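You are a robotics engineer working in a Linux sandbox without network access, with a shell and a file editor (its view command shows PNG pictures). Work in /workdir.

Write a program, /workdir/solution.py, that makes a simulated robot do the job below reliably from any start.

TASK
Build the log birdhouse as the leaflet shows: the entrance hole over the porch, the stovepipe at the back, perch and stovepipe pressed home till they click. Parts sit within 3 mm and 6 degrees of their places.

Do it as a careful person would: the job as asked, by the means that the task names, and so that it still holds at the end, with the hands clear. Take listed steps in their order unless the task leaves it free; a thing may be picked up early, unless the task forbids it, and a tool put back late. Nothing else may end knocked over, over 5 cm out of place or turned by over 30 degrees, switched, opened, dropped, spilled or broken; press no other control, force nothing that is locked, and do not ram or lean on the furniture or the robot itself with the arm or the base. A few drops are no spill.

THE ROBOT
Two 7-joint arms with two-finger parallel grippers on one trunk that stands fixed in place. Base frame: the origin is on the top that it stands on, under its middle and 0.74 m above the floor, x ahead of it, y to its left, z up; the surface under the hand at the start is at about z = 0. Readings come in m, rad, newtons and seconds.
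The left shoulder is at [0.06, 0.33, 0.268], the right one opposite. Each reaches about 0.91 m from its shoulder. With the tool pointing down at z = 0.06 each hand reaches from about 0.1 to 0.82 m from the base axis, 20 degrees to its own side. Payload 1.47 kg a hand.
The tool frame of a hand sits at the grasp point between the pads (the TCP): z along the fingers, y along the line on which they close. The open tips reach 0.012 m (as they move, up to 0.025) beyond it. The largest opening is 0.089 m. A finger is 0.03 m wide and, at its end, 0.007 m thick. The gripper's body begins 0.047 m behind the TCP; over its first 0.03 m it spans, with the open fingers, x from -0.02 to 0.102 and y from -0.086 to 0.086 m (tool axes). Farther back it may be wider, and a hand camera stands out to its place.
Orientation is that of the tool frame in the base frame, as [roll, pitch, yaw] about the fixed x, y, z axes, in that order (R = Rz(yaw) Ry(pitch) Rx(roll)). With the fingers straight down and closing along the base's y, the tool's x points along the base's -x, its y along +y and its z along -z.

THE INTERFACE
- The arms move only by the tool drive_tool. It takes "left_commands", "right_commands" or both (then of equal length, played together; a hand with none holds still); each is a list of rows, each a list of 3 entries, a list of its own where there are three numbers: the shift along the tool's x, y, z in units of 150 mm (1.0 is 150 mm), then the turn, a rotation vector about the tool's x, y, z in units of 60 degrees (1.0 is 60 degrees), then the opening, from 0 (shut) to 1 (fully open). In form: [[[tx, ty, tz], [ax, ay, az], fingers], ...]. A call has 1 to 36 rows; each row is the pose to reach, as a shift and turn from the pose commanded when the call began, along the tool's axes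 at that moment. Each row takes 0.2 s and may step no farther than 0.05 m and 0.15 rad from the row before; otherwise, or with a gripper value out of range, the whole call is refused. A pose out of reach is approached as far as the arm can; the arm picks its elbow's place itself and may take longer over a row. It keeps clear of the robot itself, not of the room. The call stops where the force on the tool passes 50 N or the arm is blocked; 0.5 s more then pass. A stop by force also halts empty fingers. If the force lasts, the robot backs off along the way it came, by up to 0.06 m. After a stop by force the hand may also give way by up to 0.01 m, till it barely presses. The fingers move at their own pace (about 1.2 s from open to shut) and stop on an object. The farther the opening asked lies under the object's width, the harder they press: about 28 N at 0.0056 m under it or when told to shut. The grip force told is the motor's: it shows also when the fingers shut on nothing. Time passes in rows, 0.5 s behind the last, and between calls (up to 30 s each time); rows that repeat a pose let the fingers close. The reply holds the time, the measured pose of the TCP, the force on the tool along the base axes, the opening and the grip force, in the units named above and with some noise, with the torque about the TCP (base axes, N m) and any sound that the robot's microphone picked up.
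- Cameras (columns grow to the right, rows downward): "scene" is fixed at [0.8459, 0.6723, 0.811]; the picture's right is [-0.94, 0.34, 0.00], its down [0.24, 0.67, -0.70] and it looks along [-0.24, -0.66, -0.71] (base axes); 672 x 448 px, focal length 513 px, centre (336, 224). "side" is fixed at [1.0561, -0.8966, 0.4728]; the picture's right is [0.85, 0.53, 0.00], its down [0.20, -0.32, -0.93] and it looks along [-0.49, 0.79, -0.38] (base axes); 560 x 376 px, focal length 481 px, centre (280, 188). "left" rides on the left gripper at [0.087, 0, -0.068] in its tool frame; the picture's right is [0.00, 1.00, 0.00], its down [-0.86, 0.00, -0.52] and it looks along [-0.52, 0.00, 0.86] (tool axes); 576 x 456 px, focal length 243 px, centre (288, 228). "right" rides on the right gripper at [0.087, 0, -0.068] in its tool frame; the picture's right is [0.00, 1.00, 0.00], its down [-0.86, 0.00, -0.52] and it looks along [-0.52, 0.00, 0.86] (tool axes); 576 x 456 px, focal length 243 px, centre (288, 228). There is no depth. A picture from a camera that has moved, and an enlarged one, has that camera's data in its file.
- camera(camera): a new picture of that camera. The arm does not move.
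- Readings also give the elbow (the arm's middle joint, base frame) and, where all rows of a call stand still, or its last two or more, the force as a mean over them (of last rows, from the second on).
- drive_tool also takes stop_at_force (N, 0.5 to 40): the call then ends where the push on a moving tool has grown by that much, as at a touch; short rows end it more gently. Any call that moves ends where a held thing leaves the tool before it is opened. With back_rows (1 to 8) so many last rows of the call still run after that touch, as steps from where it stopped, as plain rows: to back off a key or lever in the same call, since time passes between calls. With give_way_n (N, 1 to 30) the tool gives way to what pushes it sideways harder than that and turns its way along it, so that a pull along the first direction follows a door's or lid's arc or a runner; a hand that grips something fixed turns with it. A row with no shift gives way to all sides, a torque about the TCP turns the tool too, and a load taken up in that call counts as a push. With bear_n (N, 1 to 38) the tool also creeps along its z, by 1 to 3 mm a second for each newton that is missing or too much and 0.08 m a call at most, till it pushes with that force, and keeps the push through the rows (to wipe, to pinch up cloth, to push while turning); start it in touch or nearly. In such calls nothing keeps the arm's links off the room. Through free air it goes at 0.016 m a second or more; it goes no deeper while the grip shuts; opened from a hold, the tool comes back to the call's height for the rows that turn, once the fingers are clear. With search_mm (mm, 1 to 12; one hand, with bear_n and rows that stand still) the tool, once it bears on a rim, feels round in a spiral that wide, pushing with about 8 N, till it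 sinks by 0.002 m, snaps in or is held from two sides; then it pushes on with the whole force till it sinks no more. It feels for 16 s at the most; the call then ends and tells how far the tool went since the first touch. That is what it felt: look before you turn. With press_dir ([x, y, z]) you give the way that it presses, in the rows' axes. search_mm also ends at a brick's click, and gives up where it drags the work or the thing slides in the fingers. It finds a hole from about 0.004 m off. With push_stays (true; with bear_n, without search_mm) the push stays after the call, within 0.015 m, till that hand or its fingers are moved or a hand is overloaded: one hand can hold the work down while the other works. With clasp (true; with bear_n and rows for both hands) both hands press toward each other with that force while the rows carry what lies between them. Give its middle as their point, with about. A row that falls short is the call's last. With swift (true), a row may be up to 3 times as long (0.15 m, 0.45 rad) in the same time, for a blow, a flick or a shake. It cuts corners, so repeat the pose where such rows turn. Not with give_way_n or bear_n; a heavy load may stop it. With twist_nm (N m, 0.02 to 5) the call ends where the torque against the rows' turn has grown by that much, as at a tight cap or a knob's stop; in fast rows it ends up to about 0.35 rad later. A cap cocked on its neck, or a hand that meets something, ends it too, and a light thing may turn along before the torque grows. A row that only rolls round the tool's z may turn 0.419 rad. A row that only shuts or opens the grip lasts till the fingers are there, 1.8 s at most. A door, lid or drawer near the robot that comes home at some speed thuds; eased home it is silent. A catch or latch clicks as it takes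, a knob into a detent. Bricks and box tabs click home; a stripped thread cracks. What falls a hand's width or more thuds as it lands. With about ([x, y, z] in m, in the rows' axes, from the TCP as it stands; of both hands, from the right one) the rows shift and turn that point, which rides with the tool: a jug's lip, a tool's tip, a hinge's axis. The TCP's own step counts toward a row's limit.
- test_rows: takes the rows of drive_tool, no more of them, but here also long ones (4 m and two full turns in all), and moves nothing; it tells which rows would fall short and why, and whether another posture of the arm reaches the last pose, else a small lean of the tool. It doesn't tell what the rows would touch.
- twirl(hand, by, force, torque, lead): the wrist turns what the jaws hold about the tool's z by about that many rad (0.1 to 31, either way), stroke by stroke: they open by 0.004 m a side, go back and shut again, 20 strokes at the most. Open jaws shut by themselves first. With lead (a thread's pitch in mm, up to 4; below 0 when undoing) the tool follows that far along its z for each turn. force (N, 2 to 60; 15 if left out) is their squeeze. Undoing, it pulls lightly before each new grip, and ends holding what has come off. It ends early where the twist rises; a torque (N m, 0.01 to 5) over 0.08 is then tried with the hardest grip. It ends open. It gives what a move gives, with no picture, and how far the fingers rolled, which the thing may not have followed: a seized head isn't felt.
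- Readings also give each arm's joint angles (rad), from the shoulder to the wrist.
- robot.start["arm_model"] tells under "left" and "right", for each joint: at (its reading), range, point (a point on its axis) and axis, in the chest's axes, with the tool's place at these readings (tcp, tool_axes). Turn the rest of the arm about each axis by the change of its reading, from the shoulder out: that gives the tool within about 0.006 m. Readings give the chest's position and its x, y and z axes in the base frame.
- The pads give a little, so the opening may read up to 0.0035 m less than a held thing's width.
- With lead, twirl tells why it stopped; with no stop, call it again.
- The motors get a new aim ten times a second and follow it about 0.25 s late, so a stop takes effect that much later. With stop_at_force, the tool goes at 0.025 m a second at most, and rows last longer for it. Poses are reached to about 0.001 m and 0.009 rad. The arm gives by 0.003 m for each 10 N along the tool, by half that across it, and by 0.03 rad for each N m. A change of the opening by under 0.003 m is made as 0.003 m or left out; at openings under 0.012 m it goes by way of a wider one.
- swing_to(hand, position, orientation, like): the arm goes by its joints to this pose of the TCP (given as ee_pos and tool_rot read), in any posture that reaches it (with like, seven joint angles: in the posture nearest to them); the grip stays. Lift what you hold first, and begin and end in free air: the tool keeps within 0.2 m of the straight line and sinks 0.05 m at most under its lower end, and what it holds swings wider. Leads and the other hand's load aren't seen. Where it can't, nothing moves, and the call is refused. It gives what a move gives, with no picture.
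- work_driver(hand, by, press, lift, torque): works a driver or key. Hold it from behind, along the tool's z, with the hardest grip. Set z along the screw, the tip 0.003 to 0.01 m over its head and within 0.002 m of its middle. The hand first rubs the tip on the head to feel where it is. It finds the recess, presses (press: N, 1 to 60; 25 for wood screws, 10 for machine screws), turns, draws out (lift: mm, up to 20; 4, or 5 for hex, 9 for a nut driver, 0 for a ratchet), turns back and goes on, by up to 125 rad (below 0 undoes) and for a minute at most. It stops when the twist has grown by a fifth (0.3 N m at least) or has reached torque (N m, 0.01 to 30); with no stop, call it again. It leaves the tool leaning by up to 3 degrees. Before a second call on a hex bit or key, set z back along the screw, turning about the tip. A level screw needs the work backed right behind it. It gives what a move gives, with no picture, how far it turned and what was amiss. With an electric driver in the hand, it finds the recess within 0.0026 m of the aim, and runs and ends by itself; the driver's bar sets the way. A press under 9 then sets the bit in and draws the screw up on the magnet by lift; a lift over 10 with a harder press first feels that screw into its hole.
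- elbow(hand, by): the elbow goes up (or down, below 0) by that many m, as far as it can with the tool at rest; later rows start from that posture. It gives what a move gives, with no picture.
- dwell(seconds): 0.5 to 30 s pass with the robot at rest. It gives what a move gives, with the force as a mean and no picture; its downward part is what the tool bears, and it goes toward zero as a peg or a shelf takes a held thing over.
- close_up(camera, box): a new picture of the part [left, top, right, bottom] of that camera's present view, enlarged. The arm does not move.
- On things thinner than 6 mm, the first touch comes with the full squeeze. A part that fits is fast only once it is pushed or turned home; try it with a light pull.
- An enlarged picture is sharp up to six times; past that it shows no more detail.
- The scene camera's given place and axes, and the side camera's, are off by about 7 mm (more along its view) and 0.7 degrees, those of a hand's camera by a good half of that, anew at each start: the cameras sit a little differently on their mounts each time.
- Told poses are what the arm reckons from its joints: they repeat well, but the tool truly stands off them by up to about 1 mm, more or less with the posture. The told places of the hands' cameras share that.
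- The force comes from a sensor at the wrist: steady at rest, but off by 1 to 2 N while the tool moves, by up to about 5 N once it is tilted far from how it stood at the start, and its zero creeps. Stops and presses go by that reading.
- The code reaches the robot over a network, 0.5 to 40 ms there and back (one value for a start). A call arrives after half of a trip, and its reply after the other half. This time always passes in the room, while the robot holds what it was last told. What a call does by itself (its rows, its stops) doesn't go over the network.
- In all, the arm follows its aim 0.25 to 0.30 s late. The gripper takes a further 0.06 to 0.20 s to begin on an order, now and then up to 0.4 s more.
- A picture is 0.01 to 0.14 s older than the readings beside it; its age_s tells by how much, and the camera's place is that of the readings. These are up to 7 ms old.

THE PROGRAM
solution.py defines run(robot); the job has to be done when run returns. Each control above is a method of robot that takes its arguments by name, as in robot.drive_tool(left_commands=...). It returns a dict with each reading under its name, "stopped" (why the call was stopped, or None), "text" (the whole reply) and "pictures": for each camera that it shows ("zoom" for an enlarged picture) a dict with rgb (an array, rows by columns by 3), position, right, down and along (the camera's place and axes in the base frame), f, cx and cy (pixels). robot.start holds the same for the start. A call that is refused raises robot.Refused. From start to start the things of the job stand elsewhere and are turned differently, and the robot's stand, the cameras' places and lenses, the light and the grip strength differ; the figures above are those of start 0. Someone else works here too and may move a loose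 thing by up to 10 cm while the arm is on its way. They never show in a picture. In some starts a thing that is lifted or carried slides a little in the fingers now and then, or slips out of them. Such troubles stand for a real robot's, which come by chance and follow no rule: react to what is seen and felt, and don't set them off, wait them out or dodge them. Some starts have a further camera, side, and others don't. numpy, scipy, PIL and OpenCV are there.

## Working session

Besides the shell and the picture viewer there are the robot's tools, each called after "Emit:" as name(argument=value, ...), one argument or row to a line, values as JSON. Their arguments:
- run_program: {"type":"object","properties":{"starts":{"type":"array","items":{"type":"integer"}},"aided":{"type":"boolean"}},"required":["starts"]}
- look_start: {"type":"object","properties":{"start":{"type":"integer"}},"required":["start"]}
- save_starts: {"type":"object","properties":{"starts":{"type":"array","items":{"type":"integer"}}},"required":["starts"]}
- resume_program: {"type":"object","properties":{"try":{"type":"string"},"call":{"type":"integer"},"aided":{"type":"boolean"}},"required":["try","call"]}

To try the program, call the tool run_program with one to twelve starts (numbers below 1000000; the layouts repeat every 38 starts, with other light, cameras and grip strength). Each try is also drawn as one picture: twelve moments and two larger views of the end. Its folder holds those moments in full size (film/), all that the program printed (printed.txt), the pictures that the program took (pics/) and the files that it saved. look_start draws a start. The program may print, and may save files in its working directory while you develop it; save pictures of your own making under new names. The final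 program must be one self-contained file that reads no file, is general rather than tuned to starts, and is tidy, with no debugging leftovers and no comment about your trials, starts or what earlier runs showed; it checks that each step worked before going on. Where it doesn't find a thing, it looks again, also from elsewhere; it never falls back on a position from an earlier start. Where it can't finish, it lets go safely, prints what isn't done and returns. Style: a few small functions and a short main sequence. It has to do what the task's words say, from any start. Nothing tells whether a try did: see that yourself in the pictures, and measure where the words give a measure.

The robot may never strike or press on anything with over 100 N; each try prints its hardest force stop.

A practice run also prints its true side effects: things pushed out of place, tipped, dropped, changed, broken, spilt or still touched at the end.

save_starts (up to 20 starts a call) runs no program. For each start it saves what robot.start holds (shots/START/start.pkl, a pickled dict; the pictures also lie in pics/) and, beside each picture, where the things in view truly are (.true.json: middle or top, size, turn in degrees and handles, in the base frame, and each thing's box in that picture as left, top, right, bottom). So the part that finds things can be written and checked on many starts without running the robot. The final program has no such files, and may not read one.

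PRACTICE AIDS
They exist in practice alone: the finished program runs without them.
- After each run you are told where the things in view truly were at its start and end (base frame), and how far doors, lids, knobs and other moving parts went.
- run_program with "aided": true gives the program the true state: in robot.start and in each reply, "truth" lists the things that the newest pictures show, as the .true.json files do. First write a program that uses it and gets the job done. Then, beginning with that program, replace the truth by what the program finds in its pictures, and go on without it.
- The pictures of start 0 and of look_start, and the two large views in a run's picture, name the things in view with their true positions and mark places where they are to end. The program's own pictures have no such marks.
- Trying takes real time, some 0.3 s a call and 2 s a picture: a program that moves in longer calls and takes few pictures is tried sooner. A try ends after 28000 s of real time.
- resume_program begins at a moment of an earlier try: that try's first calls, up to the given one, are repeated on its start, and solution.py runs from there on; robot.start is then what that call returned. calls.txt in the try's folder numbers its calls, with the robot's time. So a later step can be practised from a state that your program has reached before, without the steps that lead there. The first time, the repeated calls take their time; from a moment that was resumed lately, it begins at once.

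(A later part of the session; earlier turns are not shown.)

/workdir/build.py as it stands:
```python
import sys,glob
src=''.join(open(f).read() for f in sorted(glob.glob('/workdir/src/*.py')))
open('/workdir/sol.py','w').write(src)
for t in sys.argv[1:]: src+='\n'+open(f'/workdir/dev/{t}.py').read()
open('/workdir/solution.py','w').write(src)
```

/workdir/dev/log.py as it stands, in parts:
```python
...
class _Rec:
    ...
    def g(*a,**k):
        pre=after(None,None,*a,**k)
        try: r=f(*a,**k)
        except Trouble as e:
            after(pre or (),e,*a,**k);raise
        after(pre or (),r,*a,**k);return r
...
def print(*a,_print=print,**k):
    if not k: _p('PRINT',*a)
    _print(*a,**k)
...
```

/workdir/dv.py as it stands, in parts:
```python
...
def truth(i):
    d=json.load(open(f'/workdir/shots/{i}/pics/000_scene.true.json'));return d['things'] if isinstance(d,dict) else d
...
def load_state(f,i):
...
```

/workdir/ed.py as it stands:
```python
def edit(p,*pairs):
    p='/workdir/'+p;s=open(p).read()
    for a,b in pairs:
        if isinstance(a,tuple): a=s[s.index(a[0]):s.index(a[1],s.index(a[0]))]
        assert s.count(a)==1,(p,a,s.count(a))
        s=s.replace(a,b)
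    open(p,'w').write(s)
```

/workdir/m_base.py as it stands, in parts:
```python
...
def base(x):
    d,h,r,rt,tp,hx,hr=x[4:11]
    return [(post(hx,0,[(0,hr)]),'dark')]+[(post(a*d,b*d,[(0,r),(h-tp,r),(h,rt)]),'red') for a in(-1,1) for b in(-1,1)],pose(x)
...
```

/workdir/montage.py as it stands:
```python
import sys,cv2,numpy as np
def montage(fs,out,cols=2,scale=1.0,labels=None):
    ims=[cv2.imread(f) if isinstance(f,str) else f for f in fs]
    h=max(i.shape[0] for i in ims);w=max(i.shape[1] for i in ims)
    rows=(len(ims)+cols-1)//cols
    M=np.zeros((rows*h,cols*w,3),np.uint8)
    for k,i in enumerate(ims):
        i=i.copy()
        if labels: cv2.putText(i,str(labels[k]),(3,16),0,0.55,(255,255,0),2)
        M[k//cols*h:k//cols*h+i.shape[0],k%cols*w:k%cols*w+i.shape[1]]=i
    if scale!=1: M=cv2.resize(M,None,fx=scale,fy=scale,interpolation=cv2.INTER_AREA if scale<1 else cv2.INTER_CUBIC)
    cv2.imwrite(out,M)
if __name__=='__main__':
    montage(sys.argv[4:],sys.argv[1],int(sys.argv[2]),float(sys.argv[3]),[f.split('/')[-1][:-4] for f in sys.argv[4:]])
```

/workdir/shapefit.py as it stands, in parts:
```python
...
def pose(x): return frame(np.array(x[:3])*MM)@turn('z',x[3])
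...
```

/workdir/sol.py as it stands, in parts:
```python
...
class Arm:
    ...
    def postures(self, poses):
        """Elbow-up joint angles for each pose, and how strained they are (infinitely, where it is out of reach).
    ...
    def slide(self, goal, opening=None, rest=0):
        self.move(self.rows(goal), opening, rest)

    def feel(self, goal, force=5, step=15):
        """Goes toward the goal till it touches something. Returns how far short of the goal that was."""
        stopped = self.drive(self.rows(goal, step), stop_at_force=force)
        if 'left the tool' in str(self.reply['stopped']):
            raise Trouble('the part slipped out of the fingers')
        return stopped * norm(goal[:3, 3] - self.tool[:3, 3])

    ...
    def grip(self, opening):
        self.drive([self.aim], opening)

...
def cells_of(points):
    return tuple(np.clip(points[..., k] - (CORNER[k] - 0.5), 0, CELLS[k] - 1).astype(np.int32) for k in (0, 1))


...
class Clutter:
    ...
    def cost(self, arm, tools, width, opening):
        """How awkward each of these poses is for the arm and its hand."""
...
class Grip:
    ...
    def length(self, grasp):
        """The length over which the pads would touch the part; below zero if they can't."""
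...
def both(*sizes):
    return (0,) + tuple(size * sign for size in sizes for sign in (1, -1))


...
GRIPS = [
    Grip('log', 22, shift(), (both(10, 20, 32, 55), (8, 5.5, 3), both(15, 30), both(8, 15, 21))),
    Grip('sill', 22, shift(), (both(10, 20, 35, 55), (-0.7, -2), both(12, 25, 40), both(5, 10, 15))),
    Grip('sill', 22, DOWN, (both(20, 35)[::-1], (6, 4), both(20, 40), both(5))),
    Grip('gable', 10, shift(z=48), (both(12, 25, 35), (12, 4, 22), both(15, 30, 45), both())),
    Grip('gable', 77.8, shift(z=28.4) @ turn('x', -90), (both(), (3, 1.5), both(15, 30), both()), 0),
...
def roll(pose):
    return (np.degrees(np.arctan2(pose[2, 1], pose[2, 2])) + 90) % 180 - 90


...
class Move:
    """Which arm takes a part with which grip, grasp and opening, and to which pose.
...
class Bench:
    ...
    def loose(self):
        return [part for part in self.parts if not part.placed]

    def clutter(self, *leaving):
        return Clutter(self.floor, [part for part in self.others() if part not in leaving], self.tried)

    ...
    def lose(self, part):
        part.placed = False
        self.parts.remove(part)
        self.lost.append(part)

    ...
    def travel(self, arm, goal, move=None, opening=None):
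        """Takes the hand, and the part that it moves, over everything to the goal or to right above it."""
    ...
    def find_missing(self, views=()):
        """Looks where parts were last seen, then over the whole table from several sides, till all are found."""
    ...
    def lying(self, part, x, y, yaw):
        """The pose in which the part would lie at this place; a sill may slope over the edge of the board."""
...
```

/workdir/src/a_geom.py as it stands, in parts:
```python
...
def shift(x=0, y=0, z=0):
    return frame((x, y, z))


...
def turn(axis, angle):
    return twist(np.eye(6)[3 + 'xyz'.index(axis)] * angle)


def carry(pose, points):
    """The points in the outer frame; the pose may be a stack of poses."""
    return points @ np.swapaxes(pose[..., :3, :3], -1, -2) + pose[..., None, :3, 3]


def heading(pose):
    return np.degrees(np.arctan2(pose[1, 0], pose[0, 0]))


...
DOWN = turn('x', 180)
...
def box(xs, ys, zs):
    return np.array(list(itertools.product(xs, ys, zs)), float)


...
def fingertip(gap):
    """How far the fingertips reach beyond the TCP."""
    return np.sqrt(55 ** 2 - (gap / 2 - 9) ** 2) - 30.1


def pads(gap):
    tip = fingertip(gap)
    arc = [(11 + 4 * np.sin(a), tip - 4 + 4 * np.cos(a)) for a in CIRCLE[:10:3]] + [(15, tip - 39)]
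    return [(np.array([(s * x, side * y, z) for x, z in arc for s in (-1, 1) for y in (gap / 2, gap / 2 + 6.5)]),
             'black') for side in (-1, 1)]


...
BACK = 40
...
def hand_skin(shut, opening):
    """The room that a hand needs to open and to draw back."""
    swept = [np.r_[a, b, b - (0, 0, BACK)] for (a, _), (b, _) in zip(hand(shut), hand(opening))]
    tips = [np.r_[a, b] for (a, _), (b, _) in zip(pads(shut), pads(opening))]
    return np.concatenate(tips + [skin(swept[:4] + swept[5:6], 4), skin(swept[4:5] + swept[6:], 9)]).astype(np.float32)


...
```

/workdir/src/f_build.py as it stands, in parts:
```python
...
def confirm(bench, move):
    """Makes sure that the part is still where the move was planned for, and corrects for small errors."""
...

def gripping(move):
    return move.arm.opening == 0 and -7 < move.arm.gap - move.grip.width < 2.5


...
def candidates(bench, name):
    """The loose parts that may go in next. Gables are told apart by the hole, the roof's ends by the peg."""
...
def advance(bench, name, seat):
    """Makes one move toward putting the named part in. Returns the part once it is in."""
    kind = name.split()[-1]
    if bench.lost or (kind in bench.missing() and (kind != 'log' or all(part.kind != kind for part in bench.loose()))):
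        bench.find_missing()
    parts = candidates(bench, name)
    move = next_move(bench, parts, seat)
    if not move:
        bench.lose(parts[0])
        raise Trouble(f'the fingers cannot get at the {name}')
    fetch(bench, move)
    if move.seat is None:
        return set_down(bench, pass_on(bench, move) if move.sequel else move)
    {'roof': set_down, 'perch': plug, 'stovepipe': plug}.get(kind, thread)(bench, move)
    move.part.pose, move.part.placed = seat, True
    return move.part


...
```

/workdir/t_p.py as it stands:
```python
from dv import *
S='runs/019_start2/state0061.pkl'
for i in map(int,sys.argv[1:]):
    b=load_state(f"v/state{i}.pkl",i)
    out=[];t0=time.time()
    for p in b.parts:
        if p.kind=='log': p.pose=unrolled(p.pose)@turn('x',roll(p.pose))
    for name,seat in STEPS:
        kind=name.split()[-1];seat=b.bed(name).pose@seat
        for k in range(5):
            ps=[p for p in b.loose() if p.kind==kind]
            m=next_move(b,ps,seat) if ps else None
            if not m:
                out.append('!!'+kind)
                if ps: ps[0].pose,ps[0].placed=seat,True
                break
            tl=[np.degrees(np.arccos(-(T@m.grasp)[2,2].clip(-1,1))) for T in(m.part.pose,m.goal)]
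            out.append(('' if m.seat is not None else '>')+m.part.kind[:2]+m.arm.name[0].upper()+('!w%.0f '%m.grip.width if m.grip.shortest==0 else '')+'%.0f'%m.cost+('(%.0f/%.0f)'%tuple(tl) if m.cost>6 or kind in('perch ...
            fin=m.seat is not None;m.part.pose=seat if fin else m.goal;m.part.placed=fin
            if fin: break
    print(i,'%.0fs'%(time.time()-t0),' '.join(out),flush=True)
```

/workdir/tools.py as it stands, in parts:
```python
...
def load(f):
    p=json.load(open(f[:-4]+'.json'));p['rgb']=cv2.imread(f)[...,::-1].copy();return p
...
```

```bash
cd /workdir; cat dev/log.py; cat cl.py; cut -c1-220 runs/039_start0/log.txt | head -80
```

```text
import os,time,traceback,pickle
np.set_printoptions(precision=1,suppress=True,linewidth=170)
_S={'n':0,'clock':0,'calls':0,'t0':time.time()}
_F=open('log.txt','w')
def _p(*a): print('%4d %4.0fs'%(_S['calls'],_S['clock']),*a,flush=True,file=_F)
def _draw(v,items,tag):
    im=v.rgb[...,::-1].astype(np.uint8).copy()
    for sh,T in items:
        for a in outline(v,sh,T):
            for p in a[2]: cv2.circle(im,tuple(np.round(p*16).astype(int).tolist()),9,(255,255,0),-1,cv2.LINE_AA,4)
    cv2.imwrite('d%04d_%s.jpg'%(_S['calls'],tag),im)
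class _Rec:
    def __init__(s,robot): s.r=robot;s.start=robot.start;s.Refused=robot.Refused
    def __getattr__(s,k):
        def f(**kw):
            _S['calls']+=1
            try: r=getattr(s.r,k)(**kw)
            except s.Refused as e: _p('   stop: REFUSED',k,str(e)[:90]);raise
            _S['clock']=r.get('clock',_S['clock'])
            for key in r:
                if 'leant' in key: _p('   !!',key,r['left_joint angles' if 'left' in key else 'right_joint angles']);_S['leant']=_S.get('leant',0)+1
                if 'heard' in key: _p('   !!',key,r[key])
            if k in('swing_to','drive_tool') and 'bench' in _S and _S['bench'].working:
                a=_S['bench'].working;q=np.array(r[a.name+'_joint angles']);rm=a.room(a.chain(q[None])[2])[0]
                if rm<1.08: _p('   room %.2f'%rm,q.tolist())
                if k=='swing_to' and np.abs(q-kw['like']).max()>.5: _p('   unlike',q.tolist(),np.round(kw['like'],2).tolist())
            if r.get('stopped') and 'as much as was asked' not in r['stopped']: _p('   stop:',r['stopped'][11:75])
            if k=='drive_tool' and 'out of reach' in r['text']: _p('   text:',' | '.join(l for l in r['text'].split('\n') if not l.startswith(('left_','right_','chest','clock')))[:500])
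            return r
        return f
def _wrap(owner,name,after):
    get=(lambda:owner[name]) if isinstance(owner,dict) else (lambda:getattr(owner,name))
    f=get()
    def g(*a,**k):
        pre=after(None,None,*a,**k)
        try: r=f(*a,**k)
        except Trouble as e:
            after(pre or (),e,*a,**k);raise
        after(pre or (),r,*a,**k);return r
    owner.__setitem__(name,g) if isinstance(owner,dict) else setattr(owner,name,g)
def _pic(pre,r,arm):
    if pre is not None: _S['view']=r;_S.setdefault('views',[]).append((_S['calls'],arm.name,r.told,r.gap))
def _refine(pre,r,b,part,views):
    if pre is None: return (part.pose,)
    if _S.get('quiet'): return
    _p(' refine',part.kind,r,'sup %.2f'%support(part.shape,part.pose,views),untwist(inv(pre[0])@part.pose),'z %.1f roll %.0f'%(part.pose[2,3],roll(part.pose)));_draw(views[-1],[(part.shape,part.pose)],'refine')
def _mg(pre,r,bench,move,*a):
    if pre is None: return (move.grasp,)
    if move.seat is not None and r is None and norm(move.part.pose[:2,3]-move.goal[:2,3])<6:
        B=_S['bench'].bed(move.part.kind);v=_S['view'];v.cover([p for p in _S['bench'].parts if p.placed and p is not B]+[move.part])
        T=align(B.shape,B.pose,[v],(1.5,1.5,.1,.1,.1,.5),(4,3,2));_p('  bed',(T-B.pose)[:2,3],len(marks(B.shape,T,[v])),'%.2f'%support(B.shape,T,[v]));v.cover([])
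    v=_S['view'];_p(' inhand',r,'gap %.1f'%move.arm.gap,'sup %.2f'%support(move.part.shape,move.part.pose,[v]),'slip',untwist(pre[0]@inv(move.grasp)),'vs goal',move.goal is not None and untwist(inv(move.goal)@move.part.pose));_draw(v,[(move.part.shape,move.part.pose)],'hand')
def _feel(pre,r,arm,goal,*a,**k):
    if pre is not None: _p(' feel',a,'short %.1f'%r if not isinstance(r,Trouble) else r,arm.tool[:3,3]-goal[:3,3],'F',arm.force)
def _fetch(pre,r,b,m):
    if pre is None:
        T=m.part.pose@m.grasp;U=m.goal@m.grasp
        _p('FETCH' if m.seat is not None else 'DETOUR'+('-PASS' if m.sequel else ''),m.part.kind,m.arm.name,'w%.0f'%m.grip.width,'cost %.1f'%m.cost,'at',m.part.pose[:3,3],'to',m.goal[:3,3],'tilt %.0f/%.0f'%(np.degrees(np.arccos(np.clip(-T[2,2],-1,1))),np.degrees(np.arccos(np.clip(-U[2,2],-1,1)))),'G',m.grasp[:3,3],'open',m.opening,'real %.0f'%(time.time()-_S['t0']))
    else: _p(' fetched',r,'gap %.1f'%m.arm.gap,'q3 %.2f'%m.arm.joints[2])
def _lose(pre,r,b,part):
    if pre is None: _p('LOSE',part.kind,part.pose[:3,3]);'view' in _S and _draw(_S['view'],[(part.shape,part.pose)],'lose')
def _fm(pre,r,b,*a):
    _S['quiet']=pre is None
    if pre is not None: _p('FOUND; missing',b.missing(),[(p.kind[:2],*p.pose[:3,3].round().astype(int).tolist(),round(roll(p.pose))) for p in b.parts if p not in pre])
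    else: return list(b.parts)
def _rim(pre,r,g,views):
    if pre is not None: _p(' rim %.2f'%r,g.pose[:2,3])
def _install(pre,r,b,*a):
    if pre is None:
        _S['bench']=b
        pickle.dump(dict(base=b.base.pose,fixed=[(p.kind,p.pose) for p in b.fixed],parts=[(p.kind,p.pose,p.placed) for p in b.parts],working=b.working and b.working.name,
            arms={x.name:(x.lens,x.offset,x.board_colour,x.aim,x.opening,x.gap) for x in b.arms},views=_S['views']),open('state%04d.pkl'%_S['calls'],'wb'))
        _p('STEP',a[0]);_S['views']=_S['views'][-40:]
def _cs(pre,r,b,part):
    if pre is None: return (part.pose,)
    v=_S['view']
    r=align(part.shape,part.pose,[v],(1.5,)*6)
    _p(' seat',untwist(inv(pre[0])@r),'sup %.2f'%support(part.shape,r,[v]));_draw(v,[(part.shape,r)],'seat')
def print(*a,_print=print,**k):
    if not k: _p('PRINT',*a)
    _print(*a,**k)
def _sl(pre,r,arm,goal,*a,**k):
    if pre is not None and TRACK: _p('  slide',arm.tool[:3,3]-goal[:3,3],untwist(arm.tool@inv(goal))[3:])
def _pr(pre,r,arm,*a,**k):
    if pre is not None: _p(' press',a,r,arm.tool[:3,3],arm.force)
TRACK=0
_wrap(Arm,'slide',_sl);_wrap(Arm,'press',_pr);_wrap(Arm,'jiggle',_pr)
_G=globals();_wrap(_G,'check_seat',_cs)
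_wrap(Arm,'picture',_pic);_wrap(Bench,'refine',_refine);_wrap(_G,'measure_grasp',_mg);_wrap(Arm,'feel',_feel);_wrap(_G,'fetch',_fetch);_wrap(Bench,'lose',_lose);_wrap(Bench,'find_missing',_fm);_wrap(_G,'entrance',_rim);_wrap(_G,'install',_install)
_run=run
def run(robot):
    try: _run(_Rec(robot))
    except Exception: traceback.print_exc(file=_F);print(traceback.format_exc()[-100:])
    print('END real %.0f'%(time.time()-_S['t0']),'leant',_S.get('leant',0))
import re,sys
for R in sys.argv[1:]:
    out=[];step=None;last=None;j=0
    for l in open(R+'/log.txt'):
        if 'STEP' in l or 'END' in l:
            if step and last is not None and step not in('perch','stovepipe'): out.append('%s%.1f%s'%(step[0],last-2.5,'j'*j)+seat)
            step=l.split()[-1];last=None;j=0;seat=''
        m=re.search(r'feel \(4, 1\) short \S+ \[\s*\S+\s+\S+\s+(\S+?)\s*\]',l)
        if m: last=float(m[1])
        if ' press (' in l: j+=1
        m=re.search(r' seat \[\s*\S+\s+\S+\s+(\S+)',l)
        if m: seat='(%s)'%m[1]
    print(R[5:],' '.join(out))
   0    0s STEP sill
   0    0s FETCH sill right w22 cost 23.3 at [711.9   1.1   6.7] to [464.4 -98.7  24. ] tilt 14/19 G [-3.6  7.4 27.7] open 32 real 146
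   3  227s  refine sill True sup 0.85 [-0.8 -1.  -0.1  0.4 -0.   1. ] z 6.4 roll 13
   5  228s  refine sill True sup 0.91 [-0.5 -0.5 -0.4  0.6 -0.2  0.1] z 5.9 roll 13
   7  232s  feel (6,) short 0.0 [ 0.6 -0.   0.9] F [0.2 0.2 0. ]
   8  234s  feel (4, 1) short 6.3 [ 0.6 -1.9  5.9] F [-0.2  0.2  0.7]
   8  234s  fetched the fingers met something beside the sill gap 31.9 q3 -0.10
   8  234s PRINT sill: the fingers met something beside the sill
   8  234s LOSE sill [714.  -1.   9.]
  18  247s FOUND; missing [] [('si', 713, 0, 9, 1)]
  18  247s DETOUR sill right w22 cost 11.3 at [712.6   0.4   8.7] to [650. -50.   9.] tilt 25/25 G [-53.8  -0.   28.3] open 32 real 175
  25  270s  refine sill True sup 0.71 [  0.9  -0.1   1.8 177.9   0.8  -0.3] z 10.5 roll -1
  25  270s  fetched the sill is not where it was gap 31.9 q3 -0.28
  25  270s PRINT sill: the sill is not where it was
  25  270s LOSE sill [712.6   1.3  10.5]
  25  270s PRINT sill: the fingers cannot get at the sill
  33  282s FOUND; missing [] [('si', 713, 0, 9, 1)]
  33  282s DETOUR sill right w22 cost 11.2 at [712.8   0.3   8.7] to [650. -50.   9.] tilt 4/5 G [-55.    2.3  26.8] open 32 real 204
  40  303s  refine sill True sup 0.80 [   1.2   -0.3    1.4 -167.1   -0.5    0.2] z 10.2 roll 14
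  40  303s  fetched the sill is not where it was gap 31.9 q3 -0.06
  40  303s PRINT sill: the sill is not where it was
  40  303s LOSE sill [713.    1.4  10.2]
  40  303s PRINT sill: the fingers cannot get at the sill
  48  318s FOUND; missing [] [('si', 713, 0, 9, 1)]
  48  318s DETOUR sill right w22 cost 11.2 at [712.7   0.3   8.8] to [650. -50.   9.] tilt 4/5 G [-35.    2.3  26.8] open 32 real 232
  55  338s  refine sill True sup 0.79 [ 1.2 -1.3 -8.8 -0.7  0.1  0.6] z 0.0 roll 0
  55  338s  fetched the sill is not where it was gap 31.9 q3 -0.02
  55  338s PRINT sill: the sill is not where it was
  55  338s LOSE sill [713.7   1.7   0. ]
  55  338s PRINT sill: the fingers cannot get at the sill
  63  357s FOUND; missing [] [('si', 713, 0, 9, 2)]
  63  357s DETOUR sill right w22 cost 12.2 at [712.8   0.2   8.6] to [500. 160.   9.] tilt 40/40 G [-40.   -0.   27.8] open 32 real 266
  70  379s  refine sill True sup 0.63 [  1.9   0.2   1.9 177.2   0.9  -0. ] z 10.5 roll -1
  70  379s  fetched the sill is not where it was gap 31.9 q3 -0.37
  70  379s PRINT sill: the sill is not where it was
  70  379s LOSE sill [712.4   2.1  10.5]
  70  379s PRINT sill: the fingers cannot get at the sill
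  78  392s FOUND; missing [] [('si', 713, 0, 9, 1)]
  78  392s DETOUR sill right w22 cost 11.9 at [712.7   0.4   8.7] to [650. -50.   9.] tilt 25/25 G [-33.8  -0.   28.3] open 32 real 296
  85  415s  refine sill True sup 0.67 [ 0.4 -0.4  0.1  0.1  0.2  0.6] z 8.8 roll 1
  87  416s  refine sill True sup 0.70 [ 0.3  0.2  0.1 -0.1  0.1  0.1] z 8.9 roll 1
  88  418s  feel (6,) short 0.0 [-0.2  0.  -0.8] F [0.4 0.5 0.3]
  89  420s  feel (4, 1) short 3.4 [ 0.1 -1.4  3.1] F [-0.1  0.5  0.5]
  90  422s    stop: row 1 (right hand): the held thing left the tool; the commanded 
  90  422s  fetched the sill is not in the fingers gap 0.0 q3 -0.19
  90  422s PRINT sill: the sill is not in the fingers
  90  422s LOSE sill [712.4   0.2   8.6]
 100  436s FOUND; missing [] [('si', 726, 8, 0, 0)]
 100  436s DETOUR sill right w22 cost 12.9 at [726.1   7.7  -0. ] to [650. -50.   9.] tilt 40/40 G [-60.   -0.   27.8] open 32 real 334
 107  460s  refine sill True sup 0.93 [-2.   0.4 -0.1 -0.  -0.   0.5] z -0.1 roll 0
 109  461s  refine sill True sup 0.93 [ 0.1  0.2  0.   0.   0.  -0.4] z -0.0 roll 0
 110  463s  feel (6,) short 0.0 [-0.4  0.1  0.3] F [ 0.   0.4 -0.5]
 111  465s  feel (4, 1) short 4.5 [-0.1 -2.4  3.8] F [0.2 0.5 0.4]
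 114  468s  inhand None gap 20.7 sup 0.78 slip [ 0.9 -0.  -3.   0.5  0.1 -0. ] vs goal [ 55.9 -75.9  -0.9   0.5   0.1   5.3]
 114  468s  fetched None gap 20.7 q3 -0.29
 118  473s  inhand None gap 20.7 sup 0.76 slip [-0.1  0.1 -5.6 -0.3  4.8  0.1] vs goal [-0.3  0.5 81.9 -0.4  5.   0. ]
 120  474s  inhand None gap 20.7 sup 0.76 slip [ 0.   0.   0.   0.2 -0.1 -0. ] vs goal [ 0.5 -0.4 20.1  0.2 -0.4 -0.2]
 122  477s  feel (8,) short 0.0 [-0.1 -0.4  0.2] F [ 0.2  0.6 -0.5]
 123  480s  feel (4, 1) short 1.6 [ 0.2 -0.5  1.5] F [0.3 0.5 0. ]
 125  482s FETCH sill right w22 cost 1.3 at [650. -50.   9.] to [464.4 -98.7  20. ] tilt 0/0 G [ 0.   0.  26.9] open 32 real 367
 130  488s  refine sill True sup 0.75 [ 0.1 -0.8 -0.  -0.  -0.   0.3] z 9.0 roll -0
 132  490s  refine sill True sup 0.81 [-0.2  0.7 -0.   0.  -0.  -0.8] z 9.0 roll 0
 133  492s  feel (6,) short 0.0 [-0.2  0.1 -0.6] F [ 0.3  0.2 -0.4]
 134  494s  feel (4, 1) short 0.0 [0.7 0.6 1.4] F [-0.7 -0.5  2.5]
 137  497s  inhand None gap 22.0 sup 0.83 slip [-0.8  0.1  0.1  0.8 -0.2  0.1] vs goal [185.6  48.5   0.8   0.8   0.3  89.7]
 137  497s  fetched None gap 22.0 q3 -0.01
 141  502s   bed [-0.1 -0.3] 89 0.88
 141  502s  inhand None gap 22.0 sup 0.86 slip [-0.2 -0.   0.   0.   0.2 -0. ] vs goal [-0.3  0.4 90.8  0.1  0.4  0.1]
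 143  504s   bed [-0.1 -0.3] 92 0.85
 143  504s  inhand None gap 22.0 sup 0.86 slip [-0.   0.  -0.   0.1  0.  -0. ] vs goal [-0.2 -0.1 88.4  0.  -0.   0.1]
 146  509s  feel (3.5, 1.5) short 0.0 [ 0.   0.1 -0. ] F [ 0.4  0.2 -0.5]
 147  512s  feel (8,) short 0.0 [ 0.4 -0.5 -0.8] F [ 0.3  0.2 -0.3]
 148  514s  feel (4, 1) short 3.1 [ 0.6 -0.2  3. ] F [ 0.4  0.2 -0.1]
 151  517s  seat [ 0.5 -0.1 -0.2 -0.   0.1 -0.9] sup 0.69
 151  517s PRINT leant 0
```

```bash
cd /workdir; python3 build.py; (timeout 560 python3 t_f.py 0 2 3 4 7 8 > /tmp/f1.txt 2>&1 &) ; timeout 560 python3 t_f.py 9 11 15 16 18 > /tmp/f2.txt 2>&1; sleep 20; cat /tmp/f1.txt /tmp/f2.txt
```

```text
0 58s [] [('pe', 28, 247, 16, -108), ('st', 196, 180, 15, 102)] [0, 0, 0, 0, 0, 0, 0, 0, 0, 0, 0, -3, 18, 0]
2 53s [] [('pe', 136, 125, 16, 7), ('st', 131, 189, 15, -130)] [0, 0, 0, 0, 0, 0, 0, 0, 0, 0, 0, 12, 0, 0]
3 50s [] [('pe', 108, 175, 16, 42), ('st', 194, 353, 15, 167)] [0, 0, 0, 0, 0, 0, 0, 0, 0, -2, 0, 36, 0, 0]
4 58s [] [('pe', 143, 192, 16, 119), ('st', 115, 394, 15, -16)] [0, 0, 0, 0, 0, 0, 0, 0, 0, 0, 0, 0, 0, 13]
7 59s [] [('pe', 169, 144, 16, 118), ('st', 157, 127, 15, 167)] [0, 0, 0, 0, 0, 0, 0, -1, 0, 0, 0, 0, 0, 0]
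9 53s [] [('pe', 83, 341, 16, -15), ('st', 159, 404, 15, -61)] [0, 0, 0, 0, 0, 0, 0, 0, 0, 0, 0, 0, 13, 0]
11 53s [] [('pe', 151, 168, 16, -151), ('st', 165, 151, 15, 35)] [0, 0, 0, 0, 0, 0, 0, 0, 0, 0, 0, 0, 0, 0]
15 52s [] [('pe', 150, 177, 16, -171), ('st', 197, 250, 15, -138)] [0, 0, 0, 0, 0, 0, 0, 0, 0, 0, 0, 0, 0, 0]
16 58s [] [('pe', 133, 302, 16, 109), ('st', 169, 112, 15, 51)] [0, 0, 0, 0, 0, 0, -3, 0, 0, 4, 0, 0, 0, 0]
18 58s [] [('pe', 177, 94, 16, 112), ('st', 107, 196, 15, 44)] [0, 0, 0, 0, 0, 0, 0, 0, 0, 0, 1, -89, 0, 0]
```

```bash
cd /workdir; cat /tmp/f1.txt | tail -1; (timeout 570 python3 t_p.py 0 2 3 4 7 8 > /tmp/p1.txt 2>&1 &) ; timeout 560 python3 t_p.py 9 11 15 16 18 > /tmp/p2.txt 2>&1; sleep 10; cat /tmp/p1.txt /tmp/p2.txt
```

```text
7 59s [] [('pe', 169, 144, 16, 118), ('st', 157, 127, 15, 167)] [0, 0, 0, 0, 0, 0, 0, -1, 0, 0, 0, 0, 0, 0]
0 261s peR3(22/65) siR5 >loR3 >loR3 >loR7(0/3) !!sill loR3 loL1 loL1 loR1 loR2 loR1 loR2 loR1 loR1 loR1 loR1 loR1 gaL0 gaL0 roL0 >stL!w36 13(21/21) stL8(29/55)
2 28s peL4(12/75) siR5 >siL8(12/12) siL1 loR3 loR1 loR1 loR1 loR2 loR1 loR1 loR1 loR1 loR2 loR1 loR5 gaL0 gaL0 roL0 stL10(29/55)
3 24s peL4(22/65) siR6 siR6(12/12) loR3 loL1 loL1 loR1 loR2 loR1 loR1 loR1 loR1 loR2 loR2 loR7(8/28) gaL0 gaL0 roL0 stL8(29/55)
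4 35s peL2(32/55) siR5 >siL9(23/25) siL1 loR3 loR1 loR1 loR1 loR2 loR2 loR1 loR1 loR1 loR1 loR1 >loR27(26/26) loR1 gaL0 gaL0 roL0 stL8(29/55)
9 52s peL6(24/65) siR5 >siR11(39/40) siL1 loR3 loR1 loR1 loR1 loR2 loR1 loR1 loR1 loR1 loR1 loR1 loR1 gaL0 gaL0 roL0 stL8(29/55)
11 188s peL2(32/55) siR2 siR5 loL3 loR1 loR1 loR1 loR3 loR1 loR1 loR1 loR1 loR1 loR1 loR1 gaL0 gaL0 roL1 >stL!w36 12(7/7) stL8(29/55)
15 23s peL6(34/55) siR4 siR6 loR3 loL3 loR1 loR1 loR2 loR1 loR1 loR1 loR1 loR2 loR1 loR1 gaL0 gaL0 roL0 stL8(29/55)
16 19s peL2(32/55) siL3 siL5 loR3 loL1 loR1 loR1 loR3 loR2 loR1 loR3 loR1 loR1 loR1 loR2 gaL0 gaL0 roL0 stL8(29/55)
18 64s peL2(32/55) siR1 siR5 loR3 loR1 loR1 loR1 loR2 loR1 loR1 loR3 loR1 loR1 loR2 >loR13(15/19) loR5 gaL0 gaL0 roL0 stL8(29/55)
```

```bash
cd /workdir; cat /tmp/p1.txt | tail -2; cat > t_h.py <<'E'
from dv import *
for i in (0,2,4,9):
    b=load_state(f"v/state{i}.pkl",i)
    s=max((p for p in b.parts if p.kind=='sill'),key=lambda p:abs(roll(p.pose)))
    print(i,s.pose[:3,3],'head %.1f'%heading(s.pose),s.pose[2,:2],'base',b.base.pose[:3,3],heading(b.base.pose))
    print(carry(s.pose,box((-70,70),(-11,11),[0])))
    if i: continue
    cl=b.clutter(s);g=GRIPS[1];costs,G=g.grasps
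    for a in b.arms:
        T=s.pose@G;J,st=a.postures(T);ok=np.isfinite(st)
        print(a.name,len(G),ok.sum())
        for k in np.nonzero(ok)[0]:
            P=carry(T[k],hand_skin(22,27));pen=(cl.margins[0][0][cells_of(P)]-P[:,2]).max()
            print('  ',G[k][:3,3],'own %.1f strain %.1f'%(costs[k],st[k]),J[k],'pen %.1f'%pen,'len %.1f'%g.length(G[k]))
E
python3 t_h.py | cut -c1-150 | head -90
```

```text
4 35s peL2(32/55) siR5 >siL9(23/25) siL1 loR3 loR1 loR1 loR1 loR2 loR2 loR1 loR1 loR1 loR1 loR1 >loR27(26/26) loR1 gaL0 gaL0 roL0 stL8(29/55)
7 147s peL9(34/55) siL1 siR6 loR3 loL1 loR1 loR1 loR2 loR1 loR1 loR1 loR1 loR2 loR1 loR1 gaL0 gaL0 roL0 >stL11(8/8) stL8(29/55)
0 [712.21   0.92   6.53] head 97.7 [0.04 0.3 ] base [464.6  -50.63  20.  ] -0.032041548495580205
[[731.97 -66.83   0.11]
 [711.22 -69.93   6.72]
 [713.21  71.77   6.33]
 [692.46  68.66  12.95]]
left 1089 4
   [53.85  7.31 27.29] own 15.7 strain 20.6 [ 0.45  0.97 -0.22  1.2   0.7   0.95  1.64] pen -2.5 len 6.7
   [53.85  7.31 27.29] own 15.7 strain 20.5 [ 0.45  0.97 -0.22  1.2   0.7   0.95 -1.5 ] pen -2.5 len 6.7
   [39.98  7.18 26.81] own 15.8 strain 21.9 [ 0.45  0.98 -0.28  1.27  1.1   0.97  1.35] pen -1.6 len 5.6
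   [39.98  7.18 26.81] own 15.8 strain 21.9 [ 0.45  0.98 -0.28  1.27  1.1   0.97 -1.79] pen -1.6 len 5.6
right 1089 18
   [-28.58   7.09  26.46] own 12.9 strain 10.3 [ 0.41  1.24 -0.16  0.68  0.43  1.24 -1.49] pen 1.3 len 12.3
   [-28.58   7.09  26.46] own 12.9 strain 10.3 [ 0.41  1.24 -0.16  0.68  0.43  1.24  1.65] pen 1.3 len 12.3
   [-48.58   7.09  26.46] own 13.1 strain 6.8 [ 0.4   1.2  -0.18  0.75  0.46  1.22 -1.53] pen 2.2 len 14.4
   [-48.58   7.09  26.46] own 13.1 strain 6.8 [ 0.4   1.2  -0.18  0.75  0.46  1.22  1.61] pen 2.2 len 14.4
   [11.15  7.31 27.29] own 13.9 strain 8.6 [ 0.41  1.24 -0.17  0.72  0.7   1.21 -1.6 ] pen -0.5 len 6.7
   [11.15  7.31 27.29] own 13.9 strain 8.6 [ 0.41  1.24 -0.17  0.72  0.7   1.21  1.54] pen -0.5 len 6.7
   [21.15  7.31 27.29] own 14.3 strain 10.4 [ 0.42  1.26 -0.16  0.68  0.68  1.21 -1.57] pen -0.9 len 6.7
   [21.15  7.31 27.29] own 14.3 strain 10.4 [ 0.42  1.26 -0.16  0.68  0.68  1.21  1.57] pen -0.9 len 6.7
   [-18.85   7.31  27.29] own 14.3 strain 4.7 [ 0.39  1.2  -0.22  0.8   0.74  1.21 -1.67] pen 0.9 len 6.7
   [-18.85   7.31  27.29] own 14.3 strain 4.7 [ 0.39  1.2  -0.22  0.8   0.74  1.21  1.47] pen 0.9 len 6.7
   [-28.58   7.43  27.72] own 14.7 strain 10.4 [ 0.41  1.24 -0.16  0.68  0.43  1.25 -1.49] pen -0.0 len 7.5
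   [-28.58   7.43  27.72] own 14.7 strain 10.3 [ 0.41  1.24 -0.16  0.68  0.43  1.25  1.66] pen -0.0 len 7.5
   [-24.98   7.18  26.81] own 15.2 strain 3.5 [ 0.36  1.22 -0.3   0.85  1.09  1.28 -1.88] pen 0.8 len 5.6
   [-24.98   7.18  26.81] own 15.2 strain 3.4 [ 0.36  1.22 -0.3   0.85  1.09  1.28  1.26] pen 0.8 len 5.6
   [-48.58   7.43  27.72] own 15.6 strain 6.9 [ 0.4   1.2  -0.18  0.75  0.46  1.23 -1.53] pen 0.9 len 7.2
   [-48.58   7.43  27.72] own 15.6 strain 6.8 [ 0.4   1.2  -0.18  0.75  0.46  1.23  1.61] pen 0.9 len 7.2
   [-53.85   7.31  27.29] own 15.7 strain 3.2 [ 0.37  1.17 -0.26  0.85  0.78  1.22 -1.74] pen 2.2 len 6.7
   [-53.85   7.31  27.29] own 15.7 strain 3.1 [ 0.37  1.17 -0.26  0.85  0.78  1.22  1.4 ] pen 2.2 len 6.7
2 [685.25 -50.69   8.99] head 89.9 [-0. -0.] base [465.08 -50.1   20.  ] -0.09691623169967191
[[ 696.09 -120.71    8.99]
 [ 674.09 -120.66    8.99]
 [ 696.41   19.29    8.98]
 [ 674.41   19.34    8.98]]
4 [705.7  -14.78   9.04] head 113.5 [0.1  0.23] base [464.72 -50.06  20.  ] -0.5549324067423781
[[743.14 -74.16  -0.62]
 [723.7  -83.15   4.38]
 [687.7   53.6   13.69]
 [668.26  44.6   18.69]]
9 [714.5   53.74   6.69] head 76.7 [-0.06  0.23] base [465.64 -49.29  20.  ] -0.046063610542438245
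[[708.79 -16.87   8.19]
 [688.04 -11.66  13.29]
 [740.97 119.14   0.08]
 [720.21 124.35   5.18]]
```

```bash
cd /workdir; cat > t_h.py <<'E'
from dv import *
print(truth(0)[0])
for i in range(20):
    out=[]
    seen={}
    for f in sorted(glob.glob(f'shots/{i}/pics/*.true.json')):
        d=json.load(open(f));d=d['things'] if isinstance(d,dict) else d
        for t in d:
            if 'centre' in t: seen[tuple(np.round(t['centre'],3))]=t
    for t in seen.values():
        c=np.array(t['centre'])*1000
        if 'sill' in t['name'] or c[0]>690 or abs(c[1])>430 or c[0]<375: out.append('%s(%.0f,%.0f,%.0f|%.0f,%.0f)'%(t['name'][:6],*c,t['yaw'],t['tilt']))
    print(i,' '.join(out))
E
python3 t_h.py
```

```text
{'name': 'split sill log', 'centre': [0.715, 0.001, 0.011], 'size': [0.14, 0.022, 0.01], 'yaw': -82.0, 'tilt': 18, 'foot_top_z': [0.0, 0.023], 'box': [273, 247, 310, 297]}
0 split (715,1,11|-82,18) split (634,-50,14|90,0) notche(701,-251,20|99,0) notche(368,-246,20|72,0) notche(404,-446,20|-97,0)
1 split (704,30,14|118,0) split (634,-50,14|90,0) notche(691,-232,20|73,0) notche(700,-417,20|-82,0) notche(366,-434,20|-42,0)
2 split (686,-50,14|90,0) split (634,-50,14|90,0) notche(708,-417,19|-113,16) notche(510,-445,20|-80,0) notche(451,-436,20|92,0) notche(382,-442,20|-106,0)
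3 split (686,50,14|90,0) split (634,50,14|90,0) notche(725,-337,11|92,42)
4 split (708,-12,14|-67,13) split (634,-50,14|90,0) notche(743,-491,11|-92,180)
5 split (686,50,14|90,0) split (634,50,14|90,0) notche(371,-349,20|-49,0)
6 split (686,-50,14|90,0) split (634,-50,14|90,0) notche(701,-255,20|-114,0) notche(674,-505,19|70,7)
7 split (676,101,14|-96,0) split (634,0,14|90,0) notche(697,-159,20|75,0)
8 split (691,20,14|92,0) split (634,50,14|90,0)
9 split (716,53,12|77,14) split (634,-50,14|90,0)
10 split (686,-50,14|90,0) split (634,-50,14|90,0) notche(696,-220,20|130,0) notche(694,-481,20|-113,0) notche(371,-404,20|-138,0)
11 split (698,-92,14|94,0) split (634,-50,14|90,0) notche(338,-136,11|92,0)
12 split (695,144,14|86,0) split (634,50,14|90,0) notche(724,-316,11|90,42) notche(370,-301,20|40,0) entran(550,452,49|-65,0)
13 split (686,-50,14|90,0) split (634,-50,14|90,0) notche(400,-458,20|81,0)
14 split (686,-50,14|90,0) split (624,-70,14|93,0) notche(672,-467,20|-85,0) notche(337,-281,11|-86,0)
15 split (686,0,14|90,0) split (634,0,14|90,0) notche(349,-111,11|-90,0)
16 split (686,50,14|90,0) split (634,50,14|90,0) notche(738,-139,11|93,180) notche(337,-196,11|-91,0) notche(365,-361,20|-63,0)
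17 split (686,-50,14|90,0) split (634,-50,14|90,0)
18 split (692,-116,14|74,0) split (634,-50,14|90,0) notche(729,-314,11|-87,90) notche(689,-511,18|63,7) notche(522,-457,20|-93,0)
19 split (686,0,14|90,0) split (634,-29,14|91,0) notche(696,-459,19|-80,7) notche(455,-439,20|-74,0)
```

```bash
cd /workdir; cp -r src /tmp/src_039; cat ed.py; cat > /tmp/e.py <<'E'
import sys;sys.path.insert(0,'/workdir')
from ed import edit
edit('src/f_build.py',
('''def gripping(move):''','''def overhangs(bench, sill):
    """Whether the sill slopes over the board's front edge, where it is hard to grip."""
    return sill.pose[0, 3] > bench.base.pose[0, 3] + 230 and bench.lying(sill, *sill.pose[:2, 3], heading(sill.pose))[2, 2] < 0.995


def rake(bench, sill):
    """Draws the sill up onto the board with the shut fingers behind it, if they can get there."""
    line, clutter = shift(*sill.pose[:2, 3]) @ turn('z', heading(sill.pose) % 180 - 90), bench.clutter(sill)
    choices = list(itertools.product(both(15, 30, 45), (4, 12), both(20, 30, 40), (0, 8, 16), (90, -90)))
    ways = np.array([[line @ shift(x, place, z + 4) @ turn('y', -lean) @ turn('x', pitch) @ shift(y=11 * np.sign(pitch))
                      @ turn('z', flip) @ DOWN @ shift(z=4 - fingertip(0)) for x, z in ((23, low), (10, 13), (-15, 13))]
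                     for place, low, pitch, lean, flip in choices])
    own = np.abs(choices) @ (0.1, 0.5, 0.03, 0.15, 0)
    costs = np.array([own + clutter.cost(arm, ways.reshape(-1, 4, 4), 0, 1).reshape(-1, 3).max(1) for arm in bench.arms])
    side, best = np.unravel_index(costs.argmin(), costs.shape)
    if costs.min() < 30:
        arm, (start, *onward) = bench.arms[side], ways[best]
        bench.travel(arm, start @ shift(z=-BACK), opening=0)
        confirm(bench, Move(0, arm, sill, None, None, 0))
        arm.slide(start @ shift(z=-BACK), rest=2)
        for pose in [start] + onward:
            if arm.feel(pose, 5, 3) > 3:
                break
        arm.slide(arm.aim @ shift(z=-BACK))
        bench.lose(sill)
        bench.find_missing()


def gripping(move):'''),
('''    parts = candidates(bench, name)
    move = next''','''    for sill in [part for part in bench.loose() if part.kind == kind == 'sill' and overhangs(bench, part)]:
        rake(bench, sill)
    parts = candidates(bench, name)
    move = next'''))
E
python3 /tmp/e.py; python3 build.py; cat > t_h.py <<'E'
from dv import *
for i in (0,4,9):
    b=load_state(f"v/state{i}.pkl",i)
    sill=max((p for p in b.parts if p.kind=='sill'),key=lambda p:abs(roll(p.pose)));bench=b
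    print(i,overhangs(b,sill),sill.pose[:3,3]);t=time.time()
    line, clutter = shift(*sill.pose[:2, 3]) @ turn('z', heading(sill.pose) % 180 - 90), bench.clutter(sill)
    choices = list(itertools.product(both(15, 30, 45), (4, 12), both(20, 30, 40), (0, 8, 16), (90, -90)))
    ways = np.array([[line @ shift(x, place, z + 4) @ turn('y', -lean) @ turn('x', pitch) @ shift(y=11 * np.sign(pitch))
                      @ turn('z', flip) @ DOWN @ shift(z=4 - fingertip(0)) for x, z in ((23, low), (10, 13), (-15, 13))]
                     for place, low, pitch, lean, flip in choices])
    own = np.abs(choices) @ (0.1, 0.5, 0.03, 0.15, 0)
    for arm in b.arms:
        c=own + clutter.cost(arm, ways.reshape(-1, 4, 4), 0, 1).reshape(-1, 3).max(1)
        for k in np.argsort(c)[:5]:
            P=carry(ways[k,0],np.concatenate([p for p,_ in pads(0)]));low=P[P[:,2].argmin()]
            if np.isfinite(c[k]): print('  ',arm.name,choices[k],'%.1f'%c[k],arm.postures(ways[k])[0][0],low)
    print(time.time()-t)
E
python3 t_h.py
```

```text
def edit(p,*pairs):
    p='/workdir/'+p;s=open(p).read()
    for a,b in pairs:
        if isinstance(a,tuple): a=s[s.index(a[0]):s.index(a[1],s.index(a[0]))]
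        assert s.count(a)==1,(p,a,s.count(a))
        s=s.replace(a,b)
    open(p,'w').write(s)
0 True [712.21   0.92   6.53]
   left (45, 4, -30, 16, 90) 14.0 [ 0.52  0.89 -0.22  1.46  1.1   0.54  1.15] [723.87  47.91   2.36]
   left (45, 4, -20, 16, -90) 14.0 [ 0.51  0.89 -0.16  1.45  0.64  0.46 -1.58] [723.76  48.59   2.42]
   left (45, 4, -20, 16, 90) 14.0 [ 0.51  0.89 -0.16  1.45  0.64  0.46  1.57] [723.76  48.59   2.42]
   left (45, 4, -30, 16, -90) 14.0 [ 0.52  0.89 -0.22  1.46  1.1   0.54 -1.99] [723.87  47.91   2.36]
   left (30, 4, -30, 16, 90) 15.6 [ 0.53  0.91 -0.2   1.43  1.06  0.52  1.2 ] [725.88  33.04   2.36]
   right (0, 4, 0, 16, 90) 5.4 [ 0.49  1.05 -0.01  1.09 -0.13  0.74 -1.13] [731.38  -7.59   2.36]
   right (0, 4, 0, 16, -90) 5.6 [ 0.49  1.05 -0.01  1.09 -0.13  0.74  2.01] [728.43  14.21   2.36]
   right (0, 4, 30, 8, -90) 5.6 [ 0.44  1.13 -0.2   0.98  0.84  0.95  1.3 ] [729.18   3.22   3.13]
   right (0, 4, 30, 8, 90) 5.7 [ 0.44  1.13 -0.2   0.98  0.84  0.95 -1.84] [729.18   3.22   3.13]
   right (0, 4, 20, 8, -90) 5.7 [ 0.46  1.13 -0.13  0.95  0.54  0.91  1.52] [729.26   2.53   3.19]
1.3307151794433594
4 True [705.7  -14.78   9.04]
   left (0, 4, -30, 0, -90) 3.9 [ 0.5   1.   -0.16  1.24  0.82  0.66 -1.32] [726.8   -5.62   4.  ]
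   left (0, 4, -20, 0, -90) 3.9 [ 0.48  1.07 -0.11  1.05  0.46  0.8  -1.01] [726.52  -4.98   4.06]
   left (0, 4, -30, 0, 90) 4.0 [ 0.5   1.   -0.16  1.24  0.82  0.66  1.82] [726.8   -5.62   4.  ]
   left (0, 4, -20, 0, 90) 4.1 [ 0.48  1.07 -0.11  1.05  0.46  0.8   2.13] [726.52  -4.98   4.06]
   left (0, 4, -40, 0, 90) 4.2 [ 0.52  0.97 -0.2   1.33  1.22  0.64  1.47] [727.07  -6.26   4.06]
0.6753931045532227
9 True [714.5   53.74   6.69]
   left (0, 4, 0, 16, 90) 11.6 [ 0.47  0.96 -0.09  1.28  0.03  0.63  1.74] [729.34  38.93   2.36]
   left (0, 4, 0, 16, -90) 11.7 [ 0.47  0.96 -0.09  1.28  0.03  0.63 -1.4 ] [734.41  60.34   2.36]
   left (15, 4, 0, 16, 90) 11.7 [ 0.46  0.95 -0.11  1.3   0.07  0.62  1.7 ] [732.8   53.52   2.36]
   left (15, 4, 0, 16, -90) 11.7 [ 0.46  0.95 -0.11  1.3   0.07  0.62 -1.45] [737.86  74.93   2.36]
   left (30, 4, 0, 16, 90) 12.0 [ 0.46  0.94 -0.13  1.31  0.11  0.62  1.65] [736.25  68.12   2.36]
   right (0, 4, 40, 0, -90) 4.5 [ 0.48  1.13 -0.17  1.04  1.06  0.8   1.54] [737.04  49.12   4.06]
   right (0, 4, 40, 0, 90) 4.5 [ 0.48  1.13 -0.17  1.04  1.06  0.8  -1.61] [737.04  49.12   4.06]
   right (0, 4, 30, 0, 90) 5.4 [ 0.48  1.18 -0.12  0.89  0.71  0.85 -1.31] [736.88  48.45   4.  ]
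   right (0, 4, 30, 0, -90) 5.4 [ 0.48  1.18 -0.12  0.89  0.71  0.85  1.83] [736.88  48.45   4.  ]
   right (0, 4, 30, 8, 90) 5.5 [ 0.51  1.08 -0.09  1.12  0.71  0.61 -1.41] [731.16  49.8    3.13]
0.8360211849212646
```

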